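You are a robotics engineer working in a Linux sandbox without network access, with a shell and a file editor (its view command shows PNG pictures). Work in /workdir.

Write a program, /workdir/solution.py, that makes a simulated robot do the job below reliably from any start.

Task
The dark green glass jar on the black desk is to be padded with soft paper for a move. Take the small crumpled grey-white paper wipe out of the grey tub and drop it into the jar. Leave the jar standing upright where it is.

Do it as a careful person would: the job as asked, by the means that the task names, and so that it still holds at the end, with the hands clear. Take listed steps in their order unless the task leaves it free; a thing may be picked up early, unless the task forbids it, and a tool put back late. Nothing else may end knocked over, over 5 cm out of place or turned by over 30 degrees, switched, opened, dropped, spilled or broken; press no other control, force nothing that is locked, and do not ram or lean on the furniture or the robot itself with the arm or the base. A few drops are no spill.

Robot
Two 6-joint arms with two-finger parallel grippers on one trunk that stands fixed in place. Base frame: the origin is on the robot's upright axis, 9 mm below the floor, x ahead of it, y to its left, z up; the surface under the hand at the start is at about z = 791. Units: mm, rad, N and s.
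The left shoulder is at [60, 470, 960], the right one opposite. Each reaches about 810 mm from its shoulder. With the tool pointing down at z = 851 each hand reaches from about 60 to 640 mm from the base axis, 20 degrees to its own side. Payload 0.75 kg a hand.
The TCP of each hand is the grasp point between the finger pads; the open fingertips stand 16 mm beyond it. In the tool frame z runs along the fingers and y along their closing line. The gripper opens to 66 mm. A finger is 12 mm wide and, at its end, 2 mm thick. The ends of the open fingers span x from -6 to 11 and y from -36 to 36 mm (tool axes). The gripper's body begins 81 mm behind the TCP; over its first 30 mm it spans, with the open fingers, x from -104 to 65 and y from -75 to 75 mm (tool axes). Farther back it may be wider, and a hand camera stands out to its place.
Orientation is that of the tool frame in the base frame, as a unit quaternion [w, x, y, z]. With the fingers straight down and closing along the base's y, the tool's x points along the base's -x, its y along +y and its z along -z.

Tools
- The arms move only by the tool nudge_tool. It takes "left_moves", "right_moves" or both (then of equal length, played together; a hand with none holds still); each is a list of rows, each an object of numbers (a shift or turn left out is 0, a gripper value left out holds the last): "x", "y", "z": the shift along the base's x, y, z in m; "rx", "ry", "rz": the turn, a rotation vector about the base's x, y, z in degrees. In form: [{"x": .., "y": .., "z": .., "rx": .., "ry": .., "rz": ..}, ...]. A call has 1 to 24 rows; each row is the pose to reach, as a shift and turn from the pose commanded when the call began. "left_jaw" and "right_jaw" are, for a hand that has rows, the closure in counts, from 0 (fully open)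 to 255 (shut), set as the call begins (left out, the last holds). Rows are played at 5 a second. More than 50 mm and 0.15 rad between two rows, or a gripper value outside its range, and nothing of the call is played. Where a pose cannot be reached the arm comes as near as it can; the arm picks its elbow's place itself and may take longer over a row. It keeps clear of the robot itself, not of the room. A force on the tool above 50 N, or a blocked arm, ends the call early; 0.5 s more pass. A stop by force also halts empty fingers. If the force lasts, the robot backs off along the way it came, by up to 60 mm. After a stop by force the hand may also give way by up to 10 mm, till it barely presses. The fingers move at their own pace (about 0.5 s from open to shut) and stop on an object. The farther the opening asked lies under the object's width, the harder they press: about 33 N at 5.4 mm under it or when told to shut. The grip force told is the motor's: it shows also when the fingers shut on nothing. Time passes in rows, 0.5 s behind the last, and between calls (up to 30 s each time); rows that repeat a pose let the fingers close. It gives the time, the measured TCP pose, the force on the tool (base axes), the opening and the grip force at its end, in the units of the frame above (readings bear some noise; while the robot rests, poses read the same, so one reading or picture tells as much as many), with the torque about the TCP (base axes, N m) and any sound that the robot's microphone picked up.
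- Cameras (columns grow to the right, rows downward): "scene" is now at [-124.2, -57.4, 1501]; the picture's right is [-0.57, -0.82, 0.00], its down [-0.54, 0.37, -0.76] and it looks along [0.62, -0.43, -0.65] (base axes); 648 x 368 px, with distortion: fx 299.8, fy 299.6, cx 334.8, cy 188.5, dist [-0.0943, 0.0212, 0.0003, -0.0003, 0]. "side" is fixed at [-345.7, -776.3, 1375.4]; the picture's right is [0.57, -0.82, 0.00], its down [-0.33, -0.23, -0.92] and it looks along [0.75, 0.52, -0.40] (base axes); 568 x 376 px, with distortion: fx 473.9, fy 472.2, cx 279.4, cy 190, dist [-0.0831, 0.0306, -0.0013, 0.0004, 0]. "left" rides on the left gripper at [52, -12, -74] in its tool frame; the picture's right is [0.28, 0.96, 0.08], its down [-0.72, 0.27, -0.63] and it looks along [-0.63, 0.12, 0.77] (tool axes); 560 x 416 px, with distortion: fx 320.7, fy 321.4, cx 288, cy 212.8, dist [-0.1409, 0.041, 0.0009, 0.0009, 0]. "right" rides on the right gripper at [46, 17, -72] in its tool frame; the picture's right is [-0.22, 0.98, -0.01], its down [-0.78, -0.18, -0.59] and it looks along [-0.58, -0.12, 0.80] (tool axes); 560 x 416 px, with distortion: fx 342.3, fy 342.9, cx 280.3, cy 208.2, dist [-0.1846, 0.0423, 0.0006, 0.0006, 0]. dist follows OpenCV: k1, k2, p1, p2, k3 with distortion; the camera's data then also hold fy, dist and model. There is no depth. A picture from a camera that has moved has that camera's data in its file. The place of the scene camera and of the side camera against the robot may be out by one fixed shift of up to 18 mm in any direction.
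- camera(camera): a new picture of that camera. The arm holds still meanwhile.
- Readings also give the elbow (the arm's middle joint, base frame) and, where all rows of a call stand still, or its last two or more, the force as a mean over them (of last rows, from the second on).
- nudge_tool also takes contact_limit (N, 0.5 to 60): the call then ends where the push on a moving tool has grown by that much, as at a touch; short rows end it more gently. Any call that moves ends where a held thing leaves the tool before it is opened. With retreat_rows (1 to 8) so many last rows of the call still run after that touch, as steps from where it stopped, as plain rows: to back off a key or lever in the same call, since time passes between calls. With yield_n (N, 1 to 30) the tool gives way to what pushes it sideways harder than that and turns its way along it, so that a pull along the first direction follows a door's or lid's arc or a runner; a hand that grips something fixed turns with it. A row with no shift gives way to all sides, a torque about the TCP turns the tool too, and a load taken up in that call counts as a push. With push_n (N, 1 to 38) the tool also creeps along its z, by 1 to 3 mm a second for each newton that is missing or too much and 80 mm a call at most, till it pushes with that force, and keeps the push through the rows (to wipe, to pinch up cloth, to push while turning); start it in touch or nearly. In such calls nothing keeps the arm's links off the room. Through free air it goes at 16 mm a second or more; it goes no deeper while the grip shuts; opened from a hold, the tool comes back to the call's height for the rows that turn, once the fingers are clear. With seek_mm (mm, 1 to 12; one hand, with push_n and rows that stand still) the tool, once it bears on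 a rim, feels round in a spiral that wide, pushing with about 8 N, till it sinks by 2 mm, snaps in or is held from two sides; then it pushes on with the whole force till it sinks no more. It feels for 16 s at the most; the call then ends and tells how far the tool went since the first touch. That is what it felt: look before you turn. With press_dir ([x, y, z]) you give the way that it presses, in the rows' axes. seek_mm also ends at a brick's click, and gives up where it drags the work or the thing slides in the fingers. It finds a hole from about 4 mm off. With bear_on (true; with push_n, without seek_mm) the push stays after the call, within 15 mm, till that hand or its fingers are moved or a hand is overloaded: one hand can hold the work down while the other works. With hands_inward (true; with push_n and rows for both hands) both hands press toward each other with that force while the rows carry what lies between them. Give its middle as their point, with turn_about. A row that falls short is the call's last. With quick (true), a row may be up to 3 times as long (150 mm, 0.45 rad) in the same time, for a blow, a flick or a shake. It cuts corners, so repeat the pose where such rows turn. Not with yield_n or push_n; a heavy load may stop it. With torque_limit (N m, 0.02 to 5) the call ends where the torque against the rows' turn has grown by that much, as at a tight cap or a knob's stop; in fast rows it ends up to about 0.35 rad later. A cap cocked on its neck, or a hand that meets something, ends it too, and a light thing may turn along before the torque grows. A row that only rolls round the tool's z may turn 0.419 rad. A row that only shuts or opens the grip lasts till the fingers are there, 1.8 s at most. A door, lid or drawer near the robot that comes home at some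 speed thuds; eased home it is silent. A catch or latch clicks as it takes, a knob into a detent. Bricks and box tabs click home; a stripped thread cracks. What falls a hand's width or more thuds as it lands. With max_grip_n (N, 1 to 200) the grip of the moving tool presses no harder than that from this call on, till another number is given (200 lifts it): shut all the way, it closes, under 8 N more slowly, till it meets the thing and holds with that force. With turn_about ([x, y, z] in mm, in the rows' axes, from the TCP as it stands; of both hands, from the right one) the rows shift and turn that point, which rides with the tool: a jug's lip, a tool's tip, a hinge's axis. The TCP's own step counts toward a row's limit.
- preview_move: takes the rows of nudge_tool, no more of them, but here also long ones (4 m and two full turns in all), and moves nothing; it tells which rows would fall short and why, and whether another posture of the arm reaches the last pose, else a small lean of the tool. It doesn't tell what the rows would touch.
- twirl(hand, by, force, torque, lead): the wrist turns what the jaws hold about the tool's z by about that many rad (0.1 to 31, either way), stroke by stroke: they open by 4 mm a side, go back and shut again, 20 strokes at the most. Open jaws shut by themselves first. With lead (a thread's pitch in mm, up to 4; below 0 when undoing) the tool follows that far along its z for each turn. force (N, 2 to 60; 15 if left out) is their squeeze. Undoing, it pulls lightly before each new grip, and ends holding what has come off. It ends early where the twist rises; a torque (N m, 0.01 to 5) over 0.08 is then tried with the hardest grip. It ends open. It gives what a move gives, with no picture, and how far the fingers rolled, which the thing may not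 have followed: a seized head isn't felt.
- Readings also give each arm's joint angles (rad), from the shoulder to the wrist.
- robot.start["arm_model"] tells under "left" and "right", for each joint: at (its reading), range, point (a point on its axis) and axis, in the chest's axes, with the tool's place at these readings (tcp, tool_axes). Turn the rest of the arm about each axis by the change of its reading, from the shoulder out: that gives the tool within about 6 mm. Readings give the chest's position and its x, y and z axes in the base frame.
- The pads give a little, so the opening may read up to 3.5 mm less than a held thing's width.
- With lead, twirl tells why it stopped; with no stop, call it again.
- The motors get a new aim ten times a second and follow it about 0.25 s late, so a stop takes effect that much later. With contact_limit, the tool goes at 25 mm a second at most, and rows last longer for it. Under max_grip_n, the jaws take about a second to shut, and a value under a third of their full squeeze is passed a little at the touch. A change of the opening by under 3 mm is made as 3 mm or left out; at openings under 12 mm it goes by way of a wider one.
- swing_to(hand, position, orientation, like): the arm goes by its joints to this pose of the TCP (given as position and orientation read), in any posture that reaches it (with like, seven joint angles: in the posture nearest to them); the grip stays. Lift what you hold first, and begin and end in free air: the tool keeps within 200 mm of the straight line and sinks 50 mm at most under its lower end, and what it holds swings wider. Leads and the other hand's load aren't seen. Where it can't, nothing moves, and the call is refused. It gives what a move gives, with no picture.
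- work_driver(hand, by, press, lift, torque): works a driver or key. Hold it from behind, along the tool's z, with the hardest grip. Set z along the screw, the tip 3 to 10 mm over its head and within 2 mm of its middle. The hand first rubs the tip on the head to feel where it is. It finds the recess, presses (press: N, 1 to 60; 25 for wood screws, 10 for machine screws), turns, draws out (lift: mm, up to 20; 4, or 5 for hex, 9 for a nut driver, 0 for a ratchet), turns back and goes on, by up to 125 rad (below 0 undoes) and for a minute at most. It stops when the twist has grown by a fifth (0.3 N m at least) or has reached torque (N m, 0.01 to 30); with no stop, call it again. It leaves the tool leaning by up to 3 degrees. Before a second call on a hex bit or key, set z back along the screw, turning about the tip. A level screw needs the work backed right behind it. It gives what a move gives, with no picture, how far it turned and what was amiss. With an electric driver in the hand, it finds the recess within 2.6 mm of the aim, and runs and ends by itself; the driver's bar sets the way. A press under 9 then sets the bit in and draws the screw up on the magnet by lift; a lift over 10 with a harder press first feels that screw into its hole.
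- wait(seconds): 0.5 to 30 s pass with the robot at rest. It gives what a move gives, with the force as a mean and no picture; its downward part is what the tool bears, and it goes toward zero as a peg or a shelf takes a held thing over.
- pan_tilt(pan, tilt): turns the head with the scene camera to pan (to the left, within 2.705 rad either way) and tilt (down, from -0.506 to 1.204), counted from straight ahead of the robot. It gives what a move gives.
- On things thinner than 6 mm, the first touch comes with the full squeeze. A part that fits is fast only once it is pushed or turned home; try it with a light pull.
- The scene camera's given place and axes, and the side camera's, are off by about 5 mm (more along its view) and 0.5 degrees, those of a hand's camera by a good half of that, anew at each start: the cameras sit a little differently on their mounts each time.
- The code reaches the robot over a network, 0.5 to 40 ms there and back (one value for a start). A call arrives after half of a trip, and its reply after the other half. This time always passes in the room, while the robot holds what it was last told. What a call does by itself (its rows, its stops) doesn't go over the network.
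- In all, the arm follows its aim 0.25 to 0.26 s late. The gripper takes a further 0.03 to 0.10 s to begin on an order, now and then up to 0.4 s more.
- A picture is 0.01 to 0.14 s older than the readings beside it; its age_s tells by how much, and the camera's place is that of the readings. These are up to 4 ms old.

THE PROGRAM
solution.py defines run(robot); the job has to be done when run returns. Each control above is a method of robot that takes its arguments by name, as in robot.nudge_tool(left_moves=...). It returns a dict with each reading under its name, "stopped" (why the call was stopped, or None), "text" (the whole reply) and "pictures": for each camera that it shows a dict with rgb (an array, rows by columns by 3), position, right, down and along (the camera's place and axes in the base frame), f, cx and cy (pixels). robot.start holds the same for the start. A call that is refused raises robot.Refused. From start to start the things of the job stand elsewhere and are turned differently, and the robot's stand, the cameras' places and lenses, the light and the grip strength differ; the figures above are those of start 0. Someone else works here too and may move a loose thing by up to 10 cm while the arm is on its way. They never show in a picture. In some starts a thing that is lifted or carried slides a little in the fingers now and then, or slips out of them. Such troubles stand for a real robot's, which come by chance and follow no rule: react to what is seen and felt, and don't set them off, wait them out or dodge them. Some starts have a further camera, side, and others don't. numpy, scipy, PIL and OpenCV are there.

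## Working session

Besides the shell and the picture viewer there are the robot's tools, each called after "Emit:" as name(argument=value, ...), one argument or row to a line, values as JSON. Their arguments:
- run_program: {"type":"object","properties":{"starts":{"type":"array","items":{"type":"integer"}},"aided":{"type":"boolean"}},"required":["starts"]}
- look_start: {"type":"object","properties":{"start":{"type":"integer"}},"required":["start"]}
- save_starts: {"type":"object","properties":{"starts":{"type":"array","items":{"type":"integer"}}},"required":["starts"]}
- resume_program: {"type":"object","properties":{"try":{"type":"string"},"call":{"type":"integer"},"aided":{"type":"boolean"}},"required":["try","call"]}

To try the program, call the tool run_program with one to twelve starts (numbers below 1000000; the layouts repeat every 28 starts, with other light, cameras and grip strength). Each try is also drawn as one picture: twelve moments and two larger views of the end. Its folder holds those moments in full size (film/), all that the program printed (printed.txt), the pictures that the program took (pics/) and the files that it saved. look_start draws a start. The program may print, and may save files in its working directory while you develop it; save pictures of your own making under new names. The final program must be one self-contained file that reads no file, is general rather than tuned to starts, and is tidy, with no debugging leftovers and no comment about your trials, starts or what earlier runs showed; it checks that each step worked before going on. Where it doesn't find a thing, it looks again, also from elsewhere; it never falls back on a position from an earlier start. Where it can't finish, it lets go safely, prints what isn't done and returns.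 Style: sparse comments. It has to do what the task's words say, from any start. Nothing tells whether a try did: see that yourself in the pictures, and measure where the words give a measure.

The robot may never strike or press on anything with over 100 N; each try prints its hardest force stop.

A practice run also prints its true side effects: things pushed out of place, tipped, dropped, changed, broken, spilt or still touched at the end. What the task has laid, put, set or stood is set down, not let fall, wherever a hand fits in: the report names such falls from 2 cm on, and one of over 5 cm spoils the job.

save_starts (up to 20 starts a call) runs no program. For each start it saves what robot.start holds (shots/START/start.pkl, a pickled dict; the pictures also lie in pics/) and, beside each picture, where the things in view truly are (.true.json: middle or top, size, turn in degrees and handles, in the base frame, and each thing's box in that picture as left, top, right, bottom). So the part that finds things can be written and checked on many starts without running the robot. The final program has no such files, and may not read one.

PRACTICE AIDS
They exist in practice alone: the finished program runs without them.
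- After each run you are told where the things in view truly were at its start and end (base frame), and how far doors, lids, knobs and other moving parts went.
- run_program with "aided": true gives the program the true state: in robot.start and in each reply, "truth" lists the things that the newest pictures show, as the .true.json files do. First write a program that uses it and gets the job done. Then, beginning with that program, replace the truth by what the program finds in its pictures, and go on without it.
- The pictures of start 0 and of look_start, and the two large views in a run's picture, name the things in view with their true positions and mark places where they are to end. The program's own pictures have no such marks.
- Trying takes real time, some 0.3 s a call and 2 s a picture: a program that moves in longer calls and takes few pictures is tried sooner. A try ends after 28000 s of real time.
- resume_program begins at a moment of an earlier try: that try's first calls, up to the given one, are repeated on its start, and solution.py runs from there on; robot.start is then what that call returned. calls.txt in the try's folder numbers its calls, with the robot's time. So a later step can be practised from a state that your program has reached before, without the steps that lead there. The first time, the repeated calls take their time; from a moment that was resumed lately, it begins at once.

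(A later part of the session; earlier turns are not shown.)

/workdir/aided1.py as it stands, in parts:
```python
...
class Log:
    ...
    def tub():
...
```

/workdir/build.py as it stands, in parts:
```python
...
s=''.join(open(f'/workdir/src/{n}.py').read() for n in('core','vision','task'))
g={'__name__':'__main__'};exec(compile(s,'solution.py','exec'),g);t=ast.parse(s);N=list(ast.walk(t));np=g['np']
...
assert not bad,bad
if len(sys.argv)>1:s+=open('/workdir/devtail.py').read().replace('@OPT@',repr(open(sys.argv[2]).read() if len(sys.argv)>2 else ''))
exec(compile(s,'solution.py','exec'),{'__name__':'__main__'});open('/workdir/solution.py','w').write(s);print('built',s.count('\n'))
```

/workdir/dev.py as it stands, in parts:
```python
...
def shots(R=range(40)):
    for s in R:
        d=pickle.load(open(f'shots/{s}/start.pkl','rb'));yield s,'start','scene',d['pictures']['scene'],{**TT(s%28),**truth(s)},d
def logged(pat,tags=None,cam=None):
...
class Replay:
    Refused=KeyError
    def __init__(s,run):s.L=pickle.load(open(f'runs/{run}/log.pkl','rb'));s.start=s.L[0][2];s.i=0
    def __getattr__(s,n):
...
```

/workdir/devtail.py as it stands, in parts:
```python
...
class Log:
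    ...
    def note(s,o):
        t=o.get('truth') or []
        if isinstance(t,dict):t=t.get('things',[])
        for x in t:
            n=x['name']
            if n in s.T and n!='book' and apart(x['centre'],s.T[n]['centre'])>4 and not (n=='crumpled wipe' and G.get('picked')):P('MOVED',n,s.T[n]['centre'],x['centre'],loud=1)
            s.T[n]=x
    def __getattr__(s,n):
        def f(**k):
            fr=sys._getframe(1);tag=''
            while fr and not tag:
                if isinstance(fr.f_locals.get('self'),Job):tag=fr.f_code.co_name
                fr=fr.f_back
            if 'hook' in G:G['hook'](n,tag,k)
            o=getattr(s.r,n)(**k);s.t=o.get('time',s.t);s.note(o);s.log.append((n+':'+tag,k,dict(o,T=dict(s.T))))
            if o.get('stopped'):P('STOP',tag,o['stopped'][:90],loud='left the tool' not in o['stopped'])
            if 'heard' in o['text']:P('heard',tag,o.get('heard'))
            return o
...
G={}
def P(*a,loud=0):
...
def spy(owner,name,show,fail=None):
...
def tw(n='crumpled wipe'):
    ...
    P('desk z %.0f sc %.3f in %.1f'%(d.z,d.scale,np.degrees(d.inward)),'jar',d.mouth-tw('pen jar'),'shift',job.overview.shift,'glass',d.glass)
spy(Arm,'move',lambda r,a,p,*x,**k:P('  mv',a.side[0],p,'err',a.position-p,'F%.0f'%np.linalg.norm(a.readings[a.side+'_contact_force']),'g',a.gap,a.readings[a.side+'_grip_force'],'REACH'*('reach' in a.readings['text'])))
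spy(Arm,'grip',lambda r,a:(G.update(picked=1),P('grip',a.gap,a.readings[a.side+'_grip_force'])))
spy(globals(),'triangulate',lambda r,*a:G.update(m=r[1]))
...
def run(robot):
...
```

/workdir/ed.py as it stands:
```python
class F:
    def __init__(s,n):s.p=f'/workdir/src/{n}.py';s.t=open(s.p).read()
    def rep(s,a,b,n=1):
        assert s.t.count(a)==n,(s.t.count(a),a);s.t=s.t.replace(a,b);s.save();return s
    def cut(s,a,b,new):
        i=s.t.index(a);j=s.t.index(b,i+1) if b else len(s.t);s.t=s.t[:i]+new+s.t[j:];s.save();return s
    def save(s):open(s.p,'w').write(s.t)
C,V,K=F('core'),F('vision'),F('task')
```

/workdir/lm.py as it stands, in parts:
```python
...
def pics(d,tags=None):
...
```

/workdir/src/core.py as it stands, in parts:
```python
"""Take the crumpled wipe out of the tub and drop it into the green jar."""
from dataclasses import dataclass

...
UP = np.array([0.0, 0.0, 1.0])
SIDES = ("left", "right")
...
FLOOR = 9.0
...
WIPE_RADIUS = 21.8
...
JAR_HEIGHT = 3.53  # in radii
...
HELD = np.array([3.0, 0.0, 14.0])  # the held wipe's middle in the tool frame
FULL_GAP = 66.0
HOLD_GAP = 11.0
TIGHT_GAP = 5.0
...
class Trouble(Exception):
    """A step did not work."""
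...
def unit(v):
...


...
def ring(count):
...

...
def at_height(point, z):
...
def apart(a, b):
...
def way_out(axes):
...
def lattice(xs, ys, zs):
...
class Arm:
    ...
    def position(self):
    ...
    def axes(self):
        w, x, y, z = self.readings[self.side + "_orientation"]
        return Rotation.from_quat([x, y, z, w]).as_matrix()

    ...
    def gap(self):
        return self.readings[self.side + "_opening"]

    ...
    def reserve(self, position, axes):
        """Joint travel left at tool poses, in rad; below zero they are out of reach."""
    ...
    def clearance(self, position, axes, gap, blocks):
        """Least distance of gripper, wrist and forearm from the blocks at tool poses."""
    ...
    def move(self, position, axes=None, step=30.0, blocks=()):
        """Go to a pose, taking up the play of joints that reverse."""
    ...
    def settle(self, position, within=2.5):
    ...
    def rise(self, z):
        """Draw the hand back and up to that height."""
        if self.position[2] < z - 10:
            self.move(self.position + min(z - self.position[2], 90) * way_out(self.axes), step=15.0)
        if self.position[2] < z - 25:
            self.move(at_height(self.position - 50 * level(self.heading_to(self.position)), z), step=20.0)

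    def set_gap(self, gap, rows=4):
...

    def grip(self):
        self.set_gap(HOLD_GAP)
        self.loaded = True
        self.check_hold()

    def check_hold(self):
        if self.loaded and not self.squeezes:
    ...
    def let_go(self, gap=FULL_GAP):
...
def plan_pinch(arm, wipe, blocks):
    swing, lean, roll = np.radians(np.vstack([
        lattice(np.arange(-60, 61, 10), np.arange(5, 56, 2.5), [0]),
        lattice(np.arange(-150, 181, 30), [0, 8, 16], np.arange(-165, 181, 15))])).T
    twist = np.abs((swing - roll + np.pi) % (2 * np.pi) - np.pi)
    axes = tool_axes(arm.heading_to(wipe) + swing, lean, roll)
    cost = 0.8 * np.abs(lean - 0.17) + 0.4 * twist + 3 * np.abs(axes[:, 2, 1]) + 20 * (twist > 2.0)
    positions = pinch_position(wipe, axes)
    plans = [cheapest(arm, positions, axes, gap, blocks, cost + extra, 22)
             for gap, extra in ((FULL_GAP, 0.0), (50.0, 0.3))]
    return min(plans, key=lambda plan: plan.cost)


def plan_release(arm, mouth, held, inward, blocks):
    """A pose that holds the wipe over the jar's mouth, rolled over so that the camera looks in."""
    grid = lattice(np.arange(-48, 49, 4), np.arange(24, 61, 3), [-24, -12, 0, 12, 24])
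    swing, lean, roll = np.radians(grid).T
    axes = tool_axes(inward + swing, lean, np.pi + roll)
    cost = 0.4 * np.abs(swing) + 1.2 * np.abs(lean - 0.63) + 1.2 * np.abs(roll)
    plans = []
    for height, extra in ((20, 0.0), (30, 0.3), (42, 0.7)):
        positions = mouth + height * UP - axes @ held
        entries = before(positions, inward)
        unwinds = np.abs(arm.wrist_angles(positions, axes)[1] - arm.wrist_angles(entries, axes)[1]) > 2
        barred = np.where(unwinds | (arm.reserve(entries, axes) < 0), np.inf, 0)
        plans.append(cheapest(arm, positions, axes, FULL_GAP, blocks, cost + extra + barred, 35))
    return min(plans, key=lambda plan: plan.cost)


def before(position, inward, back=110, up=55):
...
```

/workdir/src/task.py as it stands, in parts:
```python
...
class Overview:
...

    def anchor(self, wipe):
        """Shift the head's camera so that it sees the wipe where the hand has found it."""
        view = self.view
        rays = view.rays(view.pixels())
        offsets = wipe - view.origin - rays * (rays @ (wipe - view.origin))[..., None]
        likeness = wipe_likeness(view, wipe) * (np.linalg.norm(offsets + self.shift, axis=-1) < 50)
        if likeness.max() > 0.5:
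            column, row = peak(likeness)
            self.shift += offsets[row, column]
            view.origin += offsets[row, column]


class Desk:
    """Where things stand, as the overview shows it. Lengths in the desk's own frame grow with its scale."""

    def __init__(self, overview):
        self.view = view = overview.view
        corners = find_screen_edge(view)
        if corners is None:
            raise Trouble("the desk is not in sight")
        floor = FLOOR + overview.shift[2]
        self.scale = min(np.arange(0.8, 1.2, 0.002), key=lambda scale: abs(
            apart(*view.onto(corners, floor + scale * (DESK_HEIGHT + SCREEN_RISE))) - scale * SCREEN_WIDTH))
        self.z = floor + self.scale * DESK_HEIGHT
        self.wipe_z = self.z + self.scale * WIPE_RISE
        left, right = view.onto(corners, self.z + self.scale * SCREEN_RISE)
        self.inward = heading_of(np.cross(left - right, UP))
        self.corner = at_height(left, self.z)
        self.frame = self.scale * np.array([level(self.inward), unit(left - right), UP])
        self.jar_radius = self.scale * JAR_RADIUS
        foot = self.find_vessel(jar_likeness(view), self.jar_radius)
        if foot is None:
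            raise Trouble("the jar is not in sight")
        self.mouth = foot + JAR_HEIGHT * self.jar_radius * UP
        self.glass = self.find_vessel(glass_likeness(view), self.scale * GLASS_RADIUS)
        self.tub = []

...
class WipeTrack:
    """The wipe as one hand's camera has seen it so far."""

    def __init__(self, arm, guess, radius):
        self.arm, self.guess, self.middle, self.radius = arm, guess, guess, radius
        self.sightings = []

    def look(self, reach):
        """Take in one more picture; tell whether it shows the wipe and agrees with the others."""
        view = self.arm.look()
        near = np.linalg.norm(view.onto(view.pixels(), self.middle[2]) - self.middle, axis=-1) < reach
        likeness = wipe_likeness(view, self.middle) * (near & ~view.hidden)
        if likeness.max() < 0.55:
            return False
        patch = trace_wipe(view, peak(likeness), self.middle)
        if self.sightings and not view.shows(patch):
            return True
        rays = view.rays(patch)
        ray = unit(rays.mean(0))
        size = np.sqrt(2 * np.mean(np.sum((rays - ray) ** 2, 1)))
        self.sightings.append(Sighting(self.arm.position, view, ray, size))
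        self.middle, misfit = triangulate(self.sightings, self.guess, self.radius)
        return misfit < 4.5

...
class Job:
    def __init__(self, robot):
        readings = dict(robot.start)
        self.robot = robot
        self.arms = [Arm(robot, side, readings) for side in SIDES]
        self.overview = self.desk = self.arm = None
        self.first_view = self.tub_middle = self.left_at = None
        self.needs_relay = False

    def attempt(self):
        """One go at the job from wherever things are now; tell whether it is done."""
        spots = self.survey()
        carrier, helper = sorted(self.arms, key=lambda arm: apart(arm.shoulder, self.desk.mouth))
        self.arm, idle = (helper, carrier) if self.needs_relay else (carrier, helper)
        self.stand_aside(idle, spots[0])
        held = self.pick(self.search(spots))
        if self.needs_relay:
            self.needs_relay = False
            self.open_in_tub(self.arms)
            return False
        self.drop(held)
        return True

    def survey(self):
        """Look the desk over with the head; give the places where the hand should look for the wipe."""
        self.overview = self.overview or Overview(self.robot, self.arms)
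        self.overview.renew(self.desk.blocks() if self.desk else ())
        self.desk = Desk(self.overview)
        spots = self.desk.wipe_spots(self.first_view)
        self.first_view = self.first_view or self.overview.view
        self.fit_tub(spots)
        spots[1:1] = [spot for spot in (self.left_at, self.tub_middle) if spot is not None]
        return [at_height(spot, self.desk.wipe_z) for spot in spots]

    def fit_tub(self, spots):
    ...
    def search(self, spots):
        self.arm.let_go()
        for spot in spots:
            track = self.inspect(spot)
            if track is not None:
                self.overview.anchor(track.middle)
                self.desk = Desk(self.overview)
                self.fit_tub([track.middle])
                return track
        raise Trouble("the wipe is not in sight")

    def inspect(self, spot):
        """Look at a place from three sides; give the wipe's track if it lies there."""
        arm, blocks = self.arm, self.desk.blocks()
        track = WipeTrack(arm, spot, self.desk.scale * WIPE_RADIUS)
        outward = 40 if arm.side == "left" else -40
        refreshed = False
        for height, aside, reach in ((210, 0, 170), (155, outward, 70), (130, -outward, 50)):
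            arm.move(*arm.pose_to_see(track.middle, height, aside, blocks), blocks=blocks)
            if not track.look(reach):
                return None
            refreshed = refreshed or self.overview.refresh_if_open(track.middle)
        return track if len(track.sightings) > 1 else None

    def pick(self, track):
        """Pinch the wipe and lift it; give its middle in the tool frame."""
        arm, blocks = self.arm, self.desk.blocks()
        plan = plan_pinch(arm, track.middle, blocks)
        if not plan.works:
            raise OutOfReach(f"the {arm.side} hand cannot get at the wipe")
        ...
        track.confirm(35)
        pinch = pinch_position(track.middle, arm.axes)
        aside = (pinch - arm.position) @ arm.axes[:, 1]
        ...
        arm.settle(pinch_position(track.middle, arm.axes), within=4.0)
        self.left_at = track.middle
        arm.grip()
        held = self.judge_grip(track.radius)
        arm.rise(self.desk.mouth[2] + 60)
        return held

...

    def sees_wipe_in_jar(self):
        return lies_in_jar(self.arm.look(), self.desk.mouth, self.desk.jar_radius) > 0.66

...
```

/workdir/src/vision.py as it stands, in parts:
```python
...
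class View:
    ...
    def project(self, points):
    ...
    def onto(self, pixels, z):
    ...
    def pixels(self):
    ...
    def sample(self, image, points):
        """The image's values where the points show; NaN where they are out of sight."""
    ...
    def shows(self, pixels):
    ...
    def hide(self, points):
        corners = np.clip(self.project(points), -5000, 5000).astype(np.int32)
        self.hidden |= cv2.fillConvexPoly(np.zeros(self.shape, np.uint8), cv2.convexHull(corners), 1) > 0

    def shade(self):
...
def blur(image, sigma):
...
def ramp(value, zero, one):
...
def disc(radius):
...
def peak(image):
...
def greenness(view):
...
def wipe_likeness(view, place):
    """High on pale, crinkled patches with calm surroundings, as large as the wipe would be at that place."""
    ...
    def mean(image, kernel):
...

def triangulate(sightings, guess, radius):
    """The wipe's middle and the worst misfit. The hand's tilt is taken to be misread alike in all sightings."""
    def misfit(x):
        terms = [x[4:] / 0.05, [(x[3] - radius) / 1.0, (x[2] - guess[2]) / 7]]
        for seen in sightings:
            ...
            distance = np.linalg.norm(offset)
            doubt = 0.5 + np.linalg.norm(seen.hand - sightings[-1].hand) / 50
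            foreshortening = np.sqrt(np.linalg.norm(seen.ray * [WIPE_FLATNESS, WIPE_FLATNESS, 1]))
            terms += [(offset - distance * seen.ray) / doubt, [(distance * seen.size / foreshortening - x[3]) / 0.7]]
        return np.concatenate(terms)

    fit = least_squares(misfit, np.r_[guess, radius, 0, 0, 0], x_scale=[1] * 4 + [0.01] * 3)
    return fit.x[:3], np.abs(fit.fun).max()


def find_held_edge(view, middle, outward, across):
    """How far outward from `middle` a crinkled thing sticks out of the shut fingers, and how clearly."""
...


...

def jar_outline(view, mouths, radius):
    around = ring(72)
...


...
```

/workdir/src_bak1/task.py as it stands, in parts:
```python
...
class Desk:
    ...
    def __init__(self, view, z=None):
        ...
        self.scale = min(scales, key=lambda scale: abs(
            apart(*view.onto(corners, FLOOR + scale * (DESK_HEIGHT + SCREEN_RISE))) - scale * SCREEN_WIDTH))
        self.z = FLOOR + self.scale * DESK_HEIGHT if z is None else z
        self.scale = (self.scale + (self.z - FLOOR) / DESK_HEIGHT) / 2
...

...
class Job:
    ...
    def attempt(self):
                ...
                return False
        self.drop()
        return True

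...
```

View /workdir/pics/m.png

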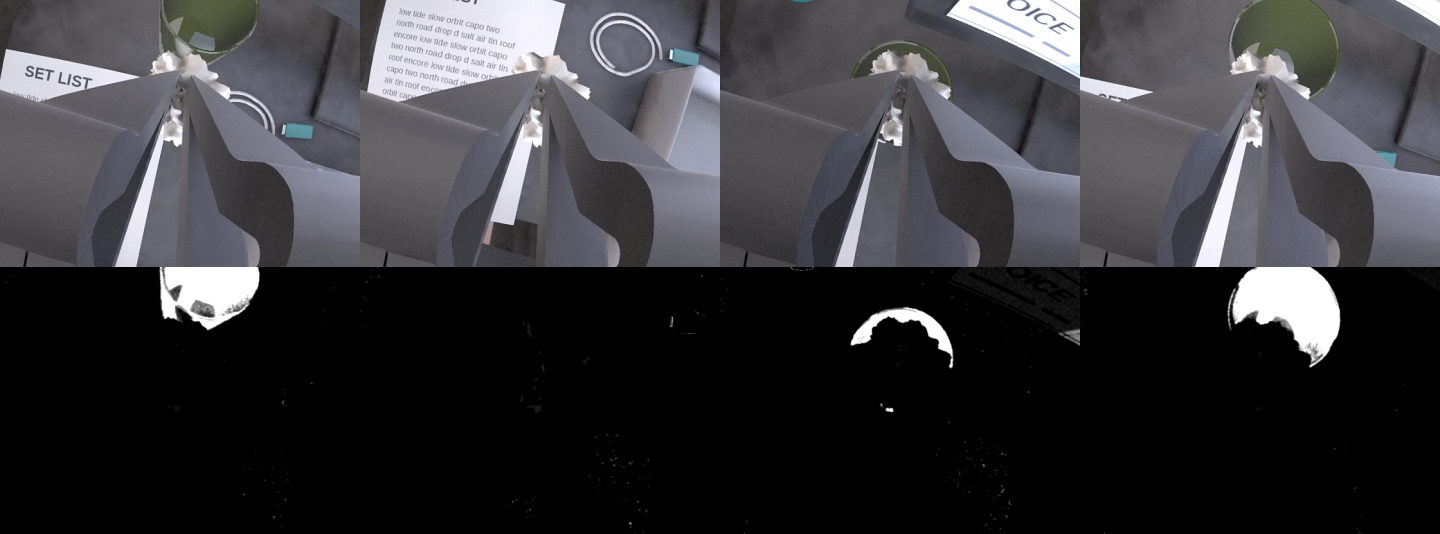

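```bash
cd /workdir && python - <<'E'
from ed import *
K.cut('    def anchor(self, wipe):','class Desk:','''    def anchor(self, wipe):
        """Shift the head's camera sideways so that it sees the wipe where the hand has found it."""
        view = self.view
        offsets = wipe - view.onto(view.pixels(), wipe[2])
        likeness = wipe_likeness(view, wipe) * (np.linalg.norm(offsets + self.shift, axis=-1) < 60)
        if likeness.max() > 0.5:
            column, row = peak(likeness)
            self.shift += offsets[row, column]
            view.origin += offsets[row, column]


''')
K.rep('''    def __init__(self, overview):
        self.view = view = overview.view
''','''    def __init__(self, view):
        self.view = view
''')
K.rep('''        floor = FLOOR + overview.shift[2]
''','')
K.rep('floor + scale * (DESK','FLOOR + scale * (DESK')
K.rep('self.z = floor + self.scale','self.z = FLOOR + self.scale')
K.rep('Desk(self.overview)','Desk(self.overview.view)',2)
K.rep('''        self.mouth = foot + JAR_HEIGHT * self.jar_radius * UP
''','''        self.jar_top = self.z + JAR_HEIGHT * self.jar_radius
        self.mouth = at_height(foot, self.jar_top)
''')
K.rep('''    def __init__(self, arm, guess, radius):
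        self.arm, self.guess, self.middle, self.radius = arm, guess, guess, radius
        self.sightings = []
''','''    def __init__(self, arm, guess, radius, squeezed):
        self.arm, self.middle = arm, guess
        self.expected = np.array([*guess, radius])
        self.doubt = np.array([3.0, 2.5] if squeezed else [7.0, 1.0])  # of its height and its radius
        self.sightings = []
''')
K.rep('triangulate(self.sightings, self.guess, self.radius)','triangulate(self.sightings, self.expected, self.doubt)')
V.rep('def triangulate(sightings, guess, radius):','def triangulate(sightings, expected, doubt):')
V.rep('[(x[3] - radius) / 1.0, (x[2] - guess[2]) / 7]]','(x[2:4] - expected[2:]) / doubt]')
V.rep('doubt = 0.5 + np.linalg','drift = 0.5 + np.linalg')
V.rep('seen.ray) / doubt,','seen.ray) / drift,')
V.rep('np.r_[guess, radius, 0, 0, 0]','np.r_[expected, 0, 0, 0]')
V.cut('def find_held_edge','def jar_outline','''def find_held_edge(views, middle, outward, across):
    """How far outward from `middle` a crinkled thing sticks out of the shut fingers, and how clearly.

    Only what stays the same in all of the hand's pictures counts; the lengths are those of the last one."""
    lengths = np.arange(-10, 56, 0.5)
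    points = middle + lengths[:, None, None] * outward + np.arange(-9, 9.1, 0.5)[:, None] * across
    shades = [blur(view.shade(), 1.2) for view in views]
    details = np.array([shade - blur(shade, 3.0) for shade in shades])
    sharp = np.maximum(details.min(0), -details.max(0))
    grain = np.median(np.abs(details))
    busy = views[-1].sample(ramp(cv2.dilate(sharp, disc(2)), 3 * grain, 3 * grain + 0.03), points)
    profile = np.nansum(busy, 1) / np.maximum(np.isfinite(busy).sum(1), 8)
    drop = np.convolve(profile, np.r_[np.full(10, -0.06), np.full(24, 1 / 24)], "valid")
    return lengths[np.argmax(drop) + 24], drop.max()


def fit_jar(view, mouth, radius, reach):
    """The jar's mouth within `reach` of the guess, how well its outline fits and how much of it shows."""
    green = blur(ramp(greenness(view), 0.04, 0.13), 0.7)

    def contrast(mouths, band):
        edge, outward = jar_outline(view, mouths, radius)
        return view.sample(green, edge - band * outward) - 1.5 * view.sample(green, edge + band * outward)

    guess, rise = mouth, 9.0
    for step in (5.0, 2.0, 0.7):
        span = np.arange(-reach, reach + 0.1, step)
        mouths = mouth + lattice(span, span, np.linspace(-rise, rise, 7))
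        score = np.nan_to_num(contrast(mouths, max(step, 1.0))).mean(1)
        mouth = mouths[np.argmax(score - 0.0002 * np.linalg.norm((mouths - guess) * [1, 1, 10], axis=1))]
        reach, rise = 2 * step, 0.7 * rise
    edges = contrast(mouth[None], 2.0)
    mouth = view.onto(view.project(mouth), (mouth[2] + guess[2]) / 2)
    return mouth, np.nansum(edges) / max(np.isfinite(edges).sum(), 20), np.isfinite(edges).mean()


''')
C.rep('''        if self.position[2] < z - 10:
            self.move(self.position + min(z - self.position[2], 90) * way_out(self.axes), step=15.0)
''','''        if self.position[2] < z - 10:
            self.move(self.position + 20 * UP, step=10.0)
        if self.position[2] < z - 10:
            self.move(self.position + min(z - self.position[2], 80) * way_out(self.axes), step=15.0)
''')
C.rep('for height, extra in ((20, 0.0), (30, 0.3), (42, 0.7)):','for height, extra in ((24, 0.0), (32, 0.3), (42, 0.7)):')
C.rep('def plan_release(arm, mouth, held, inward, blocks):','def plan_release(arm, mouth, inward, blocks):')
C.rep('positions = mouth + height * UP - axes @ held','positions = mouth + height * UP - axes @ HELD')
K.rep('self.first_view = self.tub_middle = self.left_at = None','self.first_view = self.tub_middle = self.left_at = self.rest_z = None')
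K.rep('held = self.pick(self.search(spots))','self.pick(self.search(spots))')
K.rep('self.drop(held)','self.drop()')
K.rep('''        spots[1:1] = [spot for spot in (self.left_at, self.tub_middle) if spot is not None]
        return [at_height(spot, self.desk.wipe_z) for spot in spots]
''','''        tub, jar = self.tub_middle, self.desk.mouth
        if self.left_at is None:
            spots = [spot for spot in spots if apart(spot, tub) < 200][:1] + [tub, *spots]
        else:
            spots = [*spots[:1], self.left_at, tub, (tub + jar) / 2, jar, *spots[1:]]
        return [at_height(spot, self.rest_z or self.desk.wipe_z) for spot in spots]
''')
K.rep('self.overview.anchor(track.middle)','self.overview.anchor(at_height(track.middle, self.desk.wipe_z))')
K.rep('WipeTrack(arm, spot, self.desk.scale * WIPE_RADIUS)','WipeTrack(arm, spot, self.desk.scale * WIPE_RADIUS, squeezed=self.rest_z is not None)')
K.rep('''        """Pinch the wipe and lift it; give its middle in the tool frame."""
''','')
K.cut('''        self.left_at = track.middle
        arm.grip()''','    def sees_wipe_in_jar','''        self.left_at, self.rest_z = track.middle, self.rest_z or track.middle[2]
        arm.set_gap(HOLD_GAP)
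        if (self.held_middle([arm.look()]) - HELD)[0] > 11:
            arm.let_go(plan.gap)
            raise Trouble("the fingers have caught only the wipe's edge")
        arm.loaded = True
        arm.check_hold()
        arm.rise(self.desk.jar_top + 60)

    def held_middle(self, views):
        """The pinched wipe's middle in the tool frame, from pictures of which the last is just taken."""
        arm = self.arm
        outward = unit(np.cross([0, 1, 0], HELD - arm.camera))
        edge, score = find_held_edge(views, arm.position + arm.axes @ HELD, arm.axes @ outward, arm.axes[:, 1])
        return HELD + (score > 0.45) * np.clip(edge - self.desk.scale * WIPE_RADIUS, -6, 15) * outward

    def open_in_tub(self, arms):
        """Lay what the fingers may hold where all of these arms can get at it."""
        arm, desk, blocks = self.arm, self.desk, self.desk.blocks()
        shares = np.linspace(0.2, 0.8, 7)
        sides = np.array([desk.tub[1] - desk.tub[0], desk.tub[3] - desk.tub[0], UP])
        spots = at_height(desk.tub[0], self.rest_z) + lattice(shares, shares, [0]) @ sides
        spot = min(spots, key=lambda spot: sum(plan_pinch(one, spot, blocks).cost for one in arms))
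        plan = plan_pinch(arm, spot + 6 * UP, blocks)
        if not plan.works:
            raise Trouble("there is no room to lay the wipe down")
        arm.move(plan.position + 110 * way_out(plan.axes), plan.axes, blocks=blocks)
        arm.move(plan.position + 28 * way_out(plan.axes), step=15.0)
        if arm.loaded:
            self.left_at = spot
            arm.settle(plan.position)
        arm.let_go(HALF_GAP)
        arm.rise(desk.jar_top + 60)

    def drop(self):
        arm, desk = self.arm, self.desk
        try:
            self.go_over_jar()
            self.left_at = desk.mouth
        except Slipped:
            if apart(arm.position, desk.mouth) > apart(arm.position, self.tub_middle):
                raise
            # So near the jar it may have fallen in, or it may still hang loosely in the fingers.
            self.left_at = arm.position
            arm.rise(desk.jar_top + 70)
            self.go_over_jar()
        over = arm.position
        arm.let_go(HALF_GAP)
        arm.let_go()
        inside = self.sees_wipe_in_jar()
        arm.move(before(over, desk.inward, 10, 30), step=10.0)
        inside = inside or self.sees_wipe_in_jar()
        arm.move(before(over, desk.inward, 130, 70), step=20.0)
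        if not inside:
            raise Trouble("the wipe is not seen in the jar")

    def go_over_jar(self):
        arm, desk = self.arm, self.desk
        for _ in range(4):
            planned = desk.mouth
            plan = plan_release(arm, planned, desk.inward, desk.blocks(with_jar=False))
            if not plan.works:
                raise Trouble("the hand cannot get over the jar")
            height = (plan.position + plan.axes @ HELD - planned)[2]
            arm.move(before(plan.position, desk.inward), plan.axes, blocks=desk.blocks())
            views = self.look_for_jar(plan)
            if apart(planned, desk.mouth) < 40 and self.centre_over_jar(self.held_middle(views[-2:]), height):
                return
            arm.rise(desk.jar_top + 70)
        raise Trouble("the jar does not stay in sight")

    def past_wipe(self, view):
        view = copy(view)
        view.hide(self.arm.position + self.arm.axes @ HELD + WIPE_RADIUS * ring(16) @ view.axes)
        return view

    def sight_jar(self, view, reach):
        """Take the jar's place from the hand's picture if enough of it shows; give how well it fits."""
        desk = self.desk
        guess = at_height(desk.mouth, desk.jar_top)
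        mouth, fit, shown = fit_jar(self.past_wipe(view), guess, desk.jar_radius, reach)
        if fit > 0.45 and fit * shown > 0.12:
            desk.mouth = mouth
        return fit, shown

    def look_for_jar(self, plan):
        """Look where the jar should stand, then round that place; give the pictures taken."""
        arm, desk = self.arm, self.desk
        span = np.arange(-150, 151, 15)
        lookouts = plan.position + lattice(span, span, [55])
        axes = np.tile(plan.axes, (len(lookouts), 1, 1))
        barred = np.maximum(35 - arm.clearance(lookouts, axes, arm.gap, desk.blocks()), 0) / 20
        barred += 10 * (arm.reserve(lookouts, axes) < 0)
        views = [arm.look()]
        for guess in desk.mouth + np.vstack([np.zeros(3), 80 * ring(5)]):
            view, steps = self.past_wipe(views[-1]), lookouts - arm.position
            outlines, _ = jar_outline(view, guess - steps, 1.25 * desk.jar_radius)
            shown = np.isfinite(view.sample(view.shade(), outlines)).mean(1)
            arm.move(lookouts[np.argmax(shown - barred - np.linalg.norm(steps, axis=1) / 1000)], step=20.0)
            views.append(arm.look())
            fit, shown = self.sight_jar(views[-1], 135)
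            if fit > 0.45 and fit * shown > 0.2:
                return views
        raise Trouble("the jar is not in sight")

    def centre_over_jar(self, held, height):
        arm, desk = self.arm, self.desk

        def goal():
            return desk.mouth + height * UP - arm.axes @ held

        for back, up in ((35, 35), (15, 15), (0, 0), (0, 0), (0, 0)):
            arm.move(before(goal(), desk.inward, back, up), step=8.0 + back / 5)
            fit, _ = self.sight_jar(arm.look(), 20 + back)
            if fit < 0.25:
                return False
            if np.linalg.norm((goal() - arm.position) * [1, 1, 0.5]) < 3.5:
                return True
        return apart(goal(), arm.position) < 8

''')
K.rep('arm.rise(self.desk.mouth[2] + 60)','arm.rise(self.desk.jar_top + 60)')
C.rep('''    def grip(self):
        self.set_gap(HOLD_GAP)
        self.loaded = True
        self.check_hold()

''','')
C.rep('HOLD_GAP = 11.0','HALF_GAP = 48.0\nHOLD_GAP = 11.0')
C.rep('(50.0, 0.3)','(HALF_GAP, 0.3)')
C.rep('from dataclasses','from copy import copy\nfrom dataclasses')
V.rep("self.hidden |= cv2.fillConvexPoly(np.zeros(self.shape, np.uint8), cv2.convexHull(corners), 1) > 0","self.hidden = cv2.fillConvexPoly(self.hidden.astype(np.uint8), cv2.convexHull(corners), 1) > 0")
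t=open('devtail.py').read()
t=t.replace("""spy(Arm,'grip',lambda r,a:(G.update(picked=1),P('grip',a.gap,a.readings[a.side+'_grip_force'])))""","""spy(Arm,'set_gap',lambda r,a,g:P('grip',g,a.gap,a.readings[a.side+'_grip_force']))""")
t=t.replace("not (n=='crumpled wipe' and G.get('picked'))","not (n=='crumpled wipe' and G.get('picked'))").replace("            if 'hook' in G:","            if max(k.get('left_jaw',0),k.get('right_jaw',0))>150:G['picked']=1\n            if 'hook' in G:")
open('devtail.py','w').write(t)
open('opt_slip.py','w').write('''
old_play=Arm.play
def play(a,ps,ax):
    b=G['b'];J=tw('pen jar');f=sys._getframe(2).f_code.co_name
    if a.loaded and not G.get('slipped') and f=='go_over_jar':
        G['slipped']=1;rs=np.random.RandomState(int(b.start['pictures']['scene']['rgb'].sum())%100000);n=int(len(ps)*rs.uniform(.45,1))
        old_play(a,ps[:n],ax[:n]);a.set_gap(40);a.set_gap(HOLD_GAP);P('INJECT at',a.position,loud=1);a.check_hold();return False
    return old_play(a,ps,ax)
Arm.play=play
ATTEMPTS=3
''')
E
python build.py dev opt_slip.py && cat > mock.py <<'E'
# offline smoke test: ideal arm, nearest logged picture
exec(open('dev.py').read())
class Mock:
    Refused=KeyError
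    def __init__(s,run):
        s.L=pickle.load(open(f'runs/{run}/log.pkl','rb'));s.start=s.L[0][2];s.rd={k:v for k,v in s.start.items() if k!='pictures'};s.pics=[];rd=dict(s.start);s.n=0
        for n,k,o in s.L:
            if n.startswith('camera'):s.pics.append((k['camera'],dict(rd),o))
            else:rd.update(o)
    def pan_tilt(s,**k):return s.rd
    def nudge_tool(s,**k):
        for h in SIDES:
            if h+'_moves' in k:
                assert len(k[h+'_moves'])<=24;r=k[h+'_moves'][-1];g=lambda *a:np.array([r.get(x,0) for x in a]);w,x,y,z=s.rd[h+'_orientation']
                s.rd[h+'_position']=s.rd[h+'_position']+1000*g(*'xyz');s.rd[h+'_orientation']=np.roll((Rotation.from_rotvec(g('rx','ry','rz'),degrees=True)*Rotation.from_quat([x,y,z,w])).as_quat(),1)
                if h+'_jaw' in k:s.rd[h+'_opening']=66*(1-k[h+'_jaw']/255);s.rd[h+'_grip_force']=2*(k[h+'_jaw']>150)
        return dict(s.rd,stopped=None)
    def camera(s,camera):
        c=[p for p in s.pics if p[0]==camera];H=SIDES if camera=='scene' else [camera]
        return min(c,key=lambda p:sum(np.linalg.norm(np.subtract(p[1][h+'_position'],s.rd[h+'_position']))+3*abs(p[1][h+'_opening']-s.rd[h+'_opening']) for h in H))[2]
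oa=Job.recover
def rec(j,t):print('trouble',repr(t));oa(j,t)
Job.recover=rec;ATTEMPTS=3
run(Mock(sys.argv[1]))
E
python mock.py 015_start0
```

```text
long [517, 599, 757]
built 1204
The wipe is in the jar.
```

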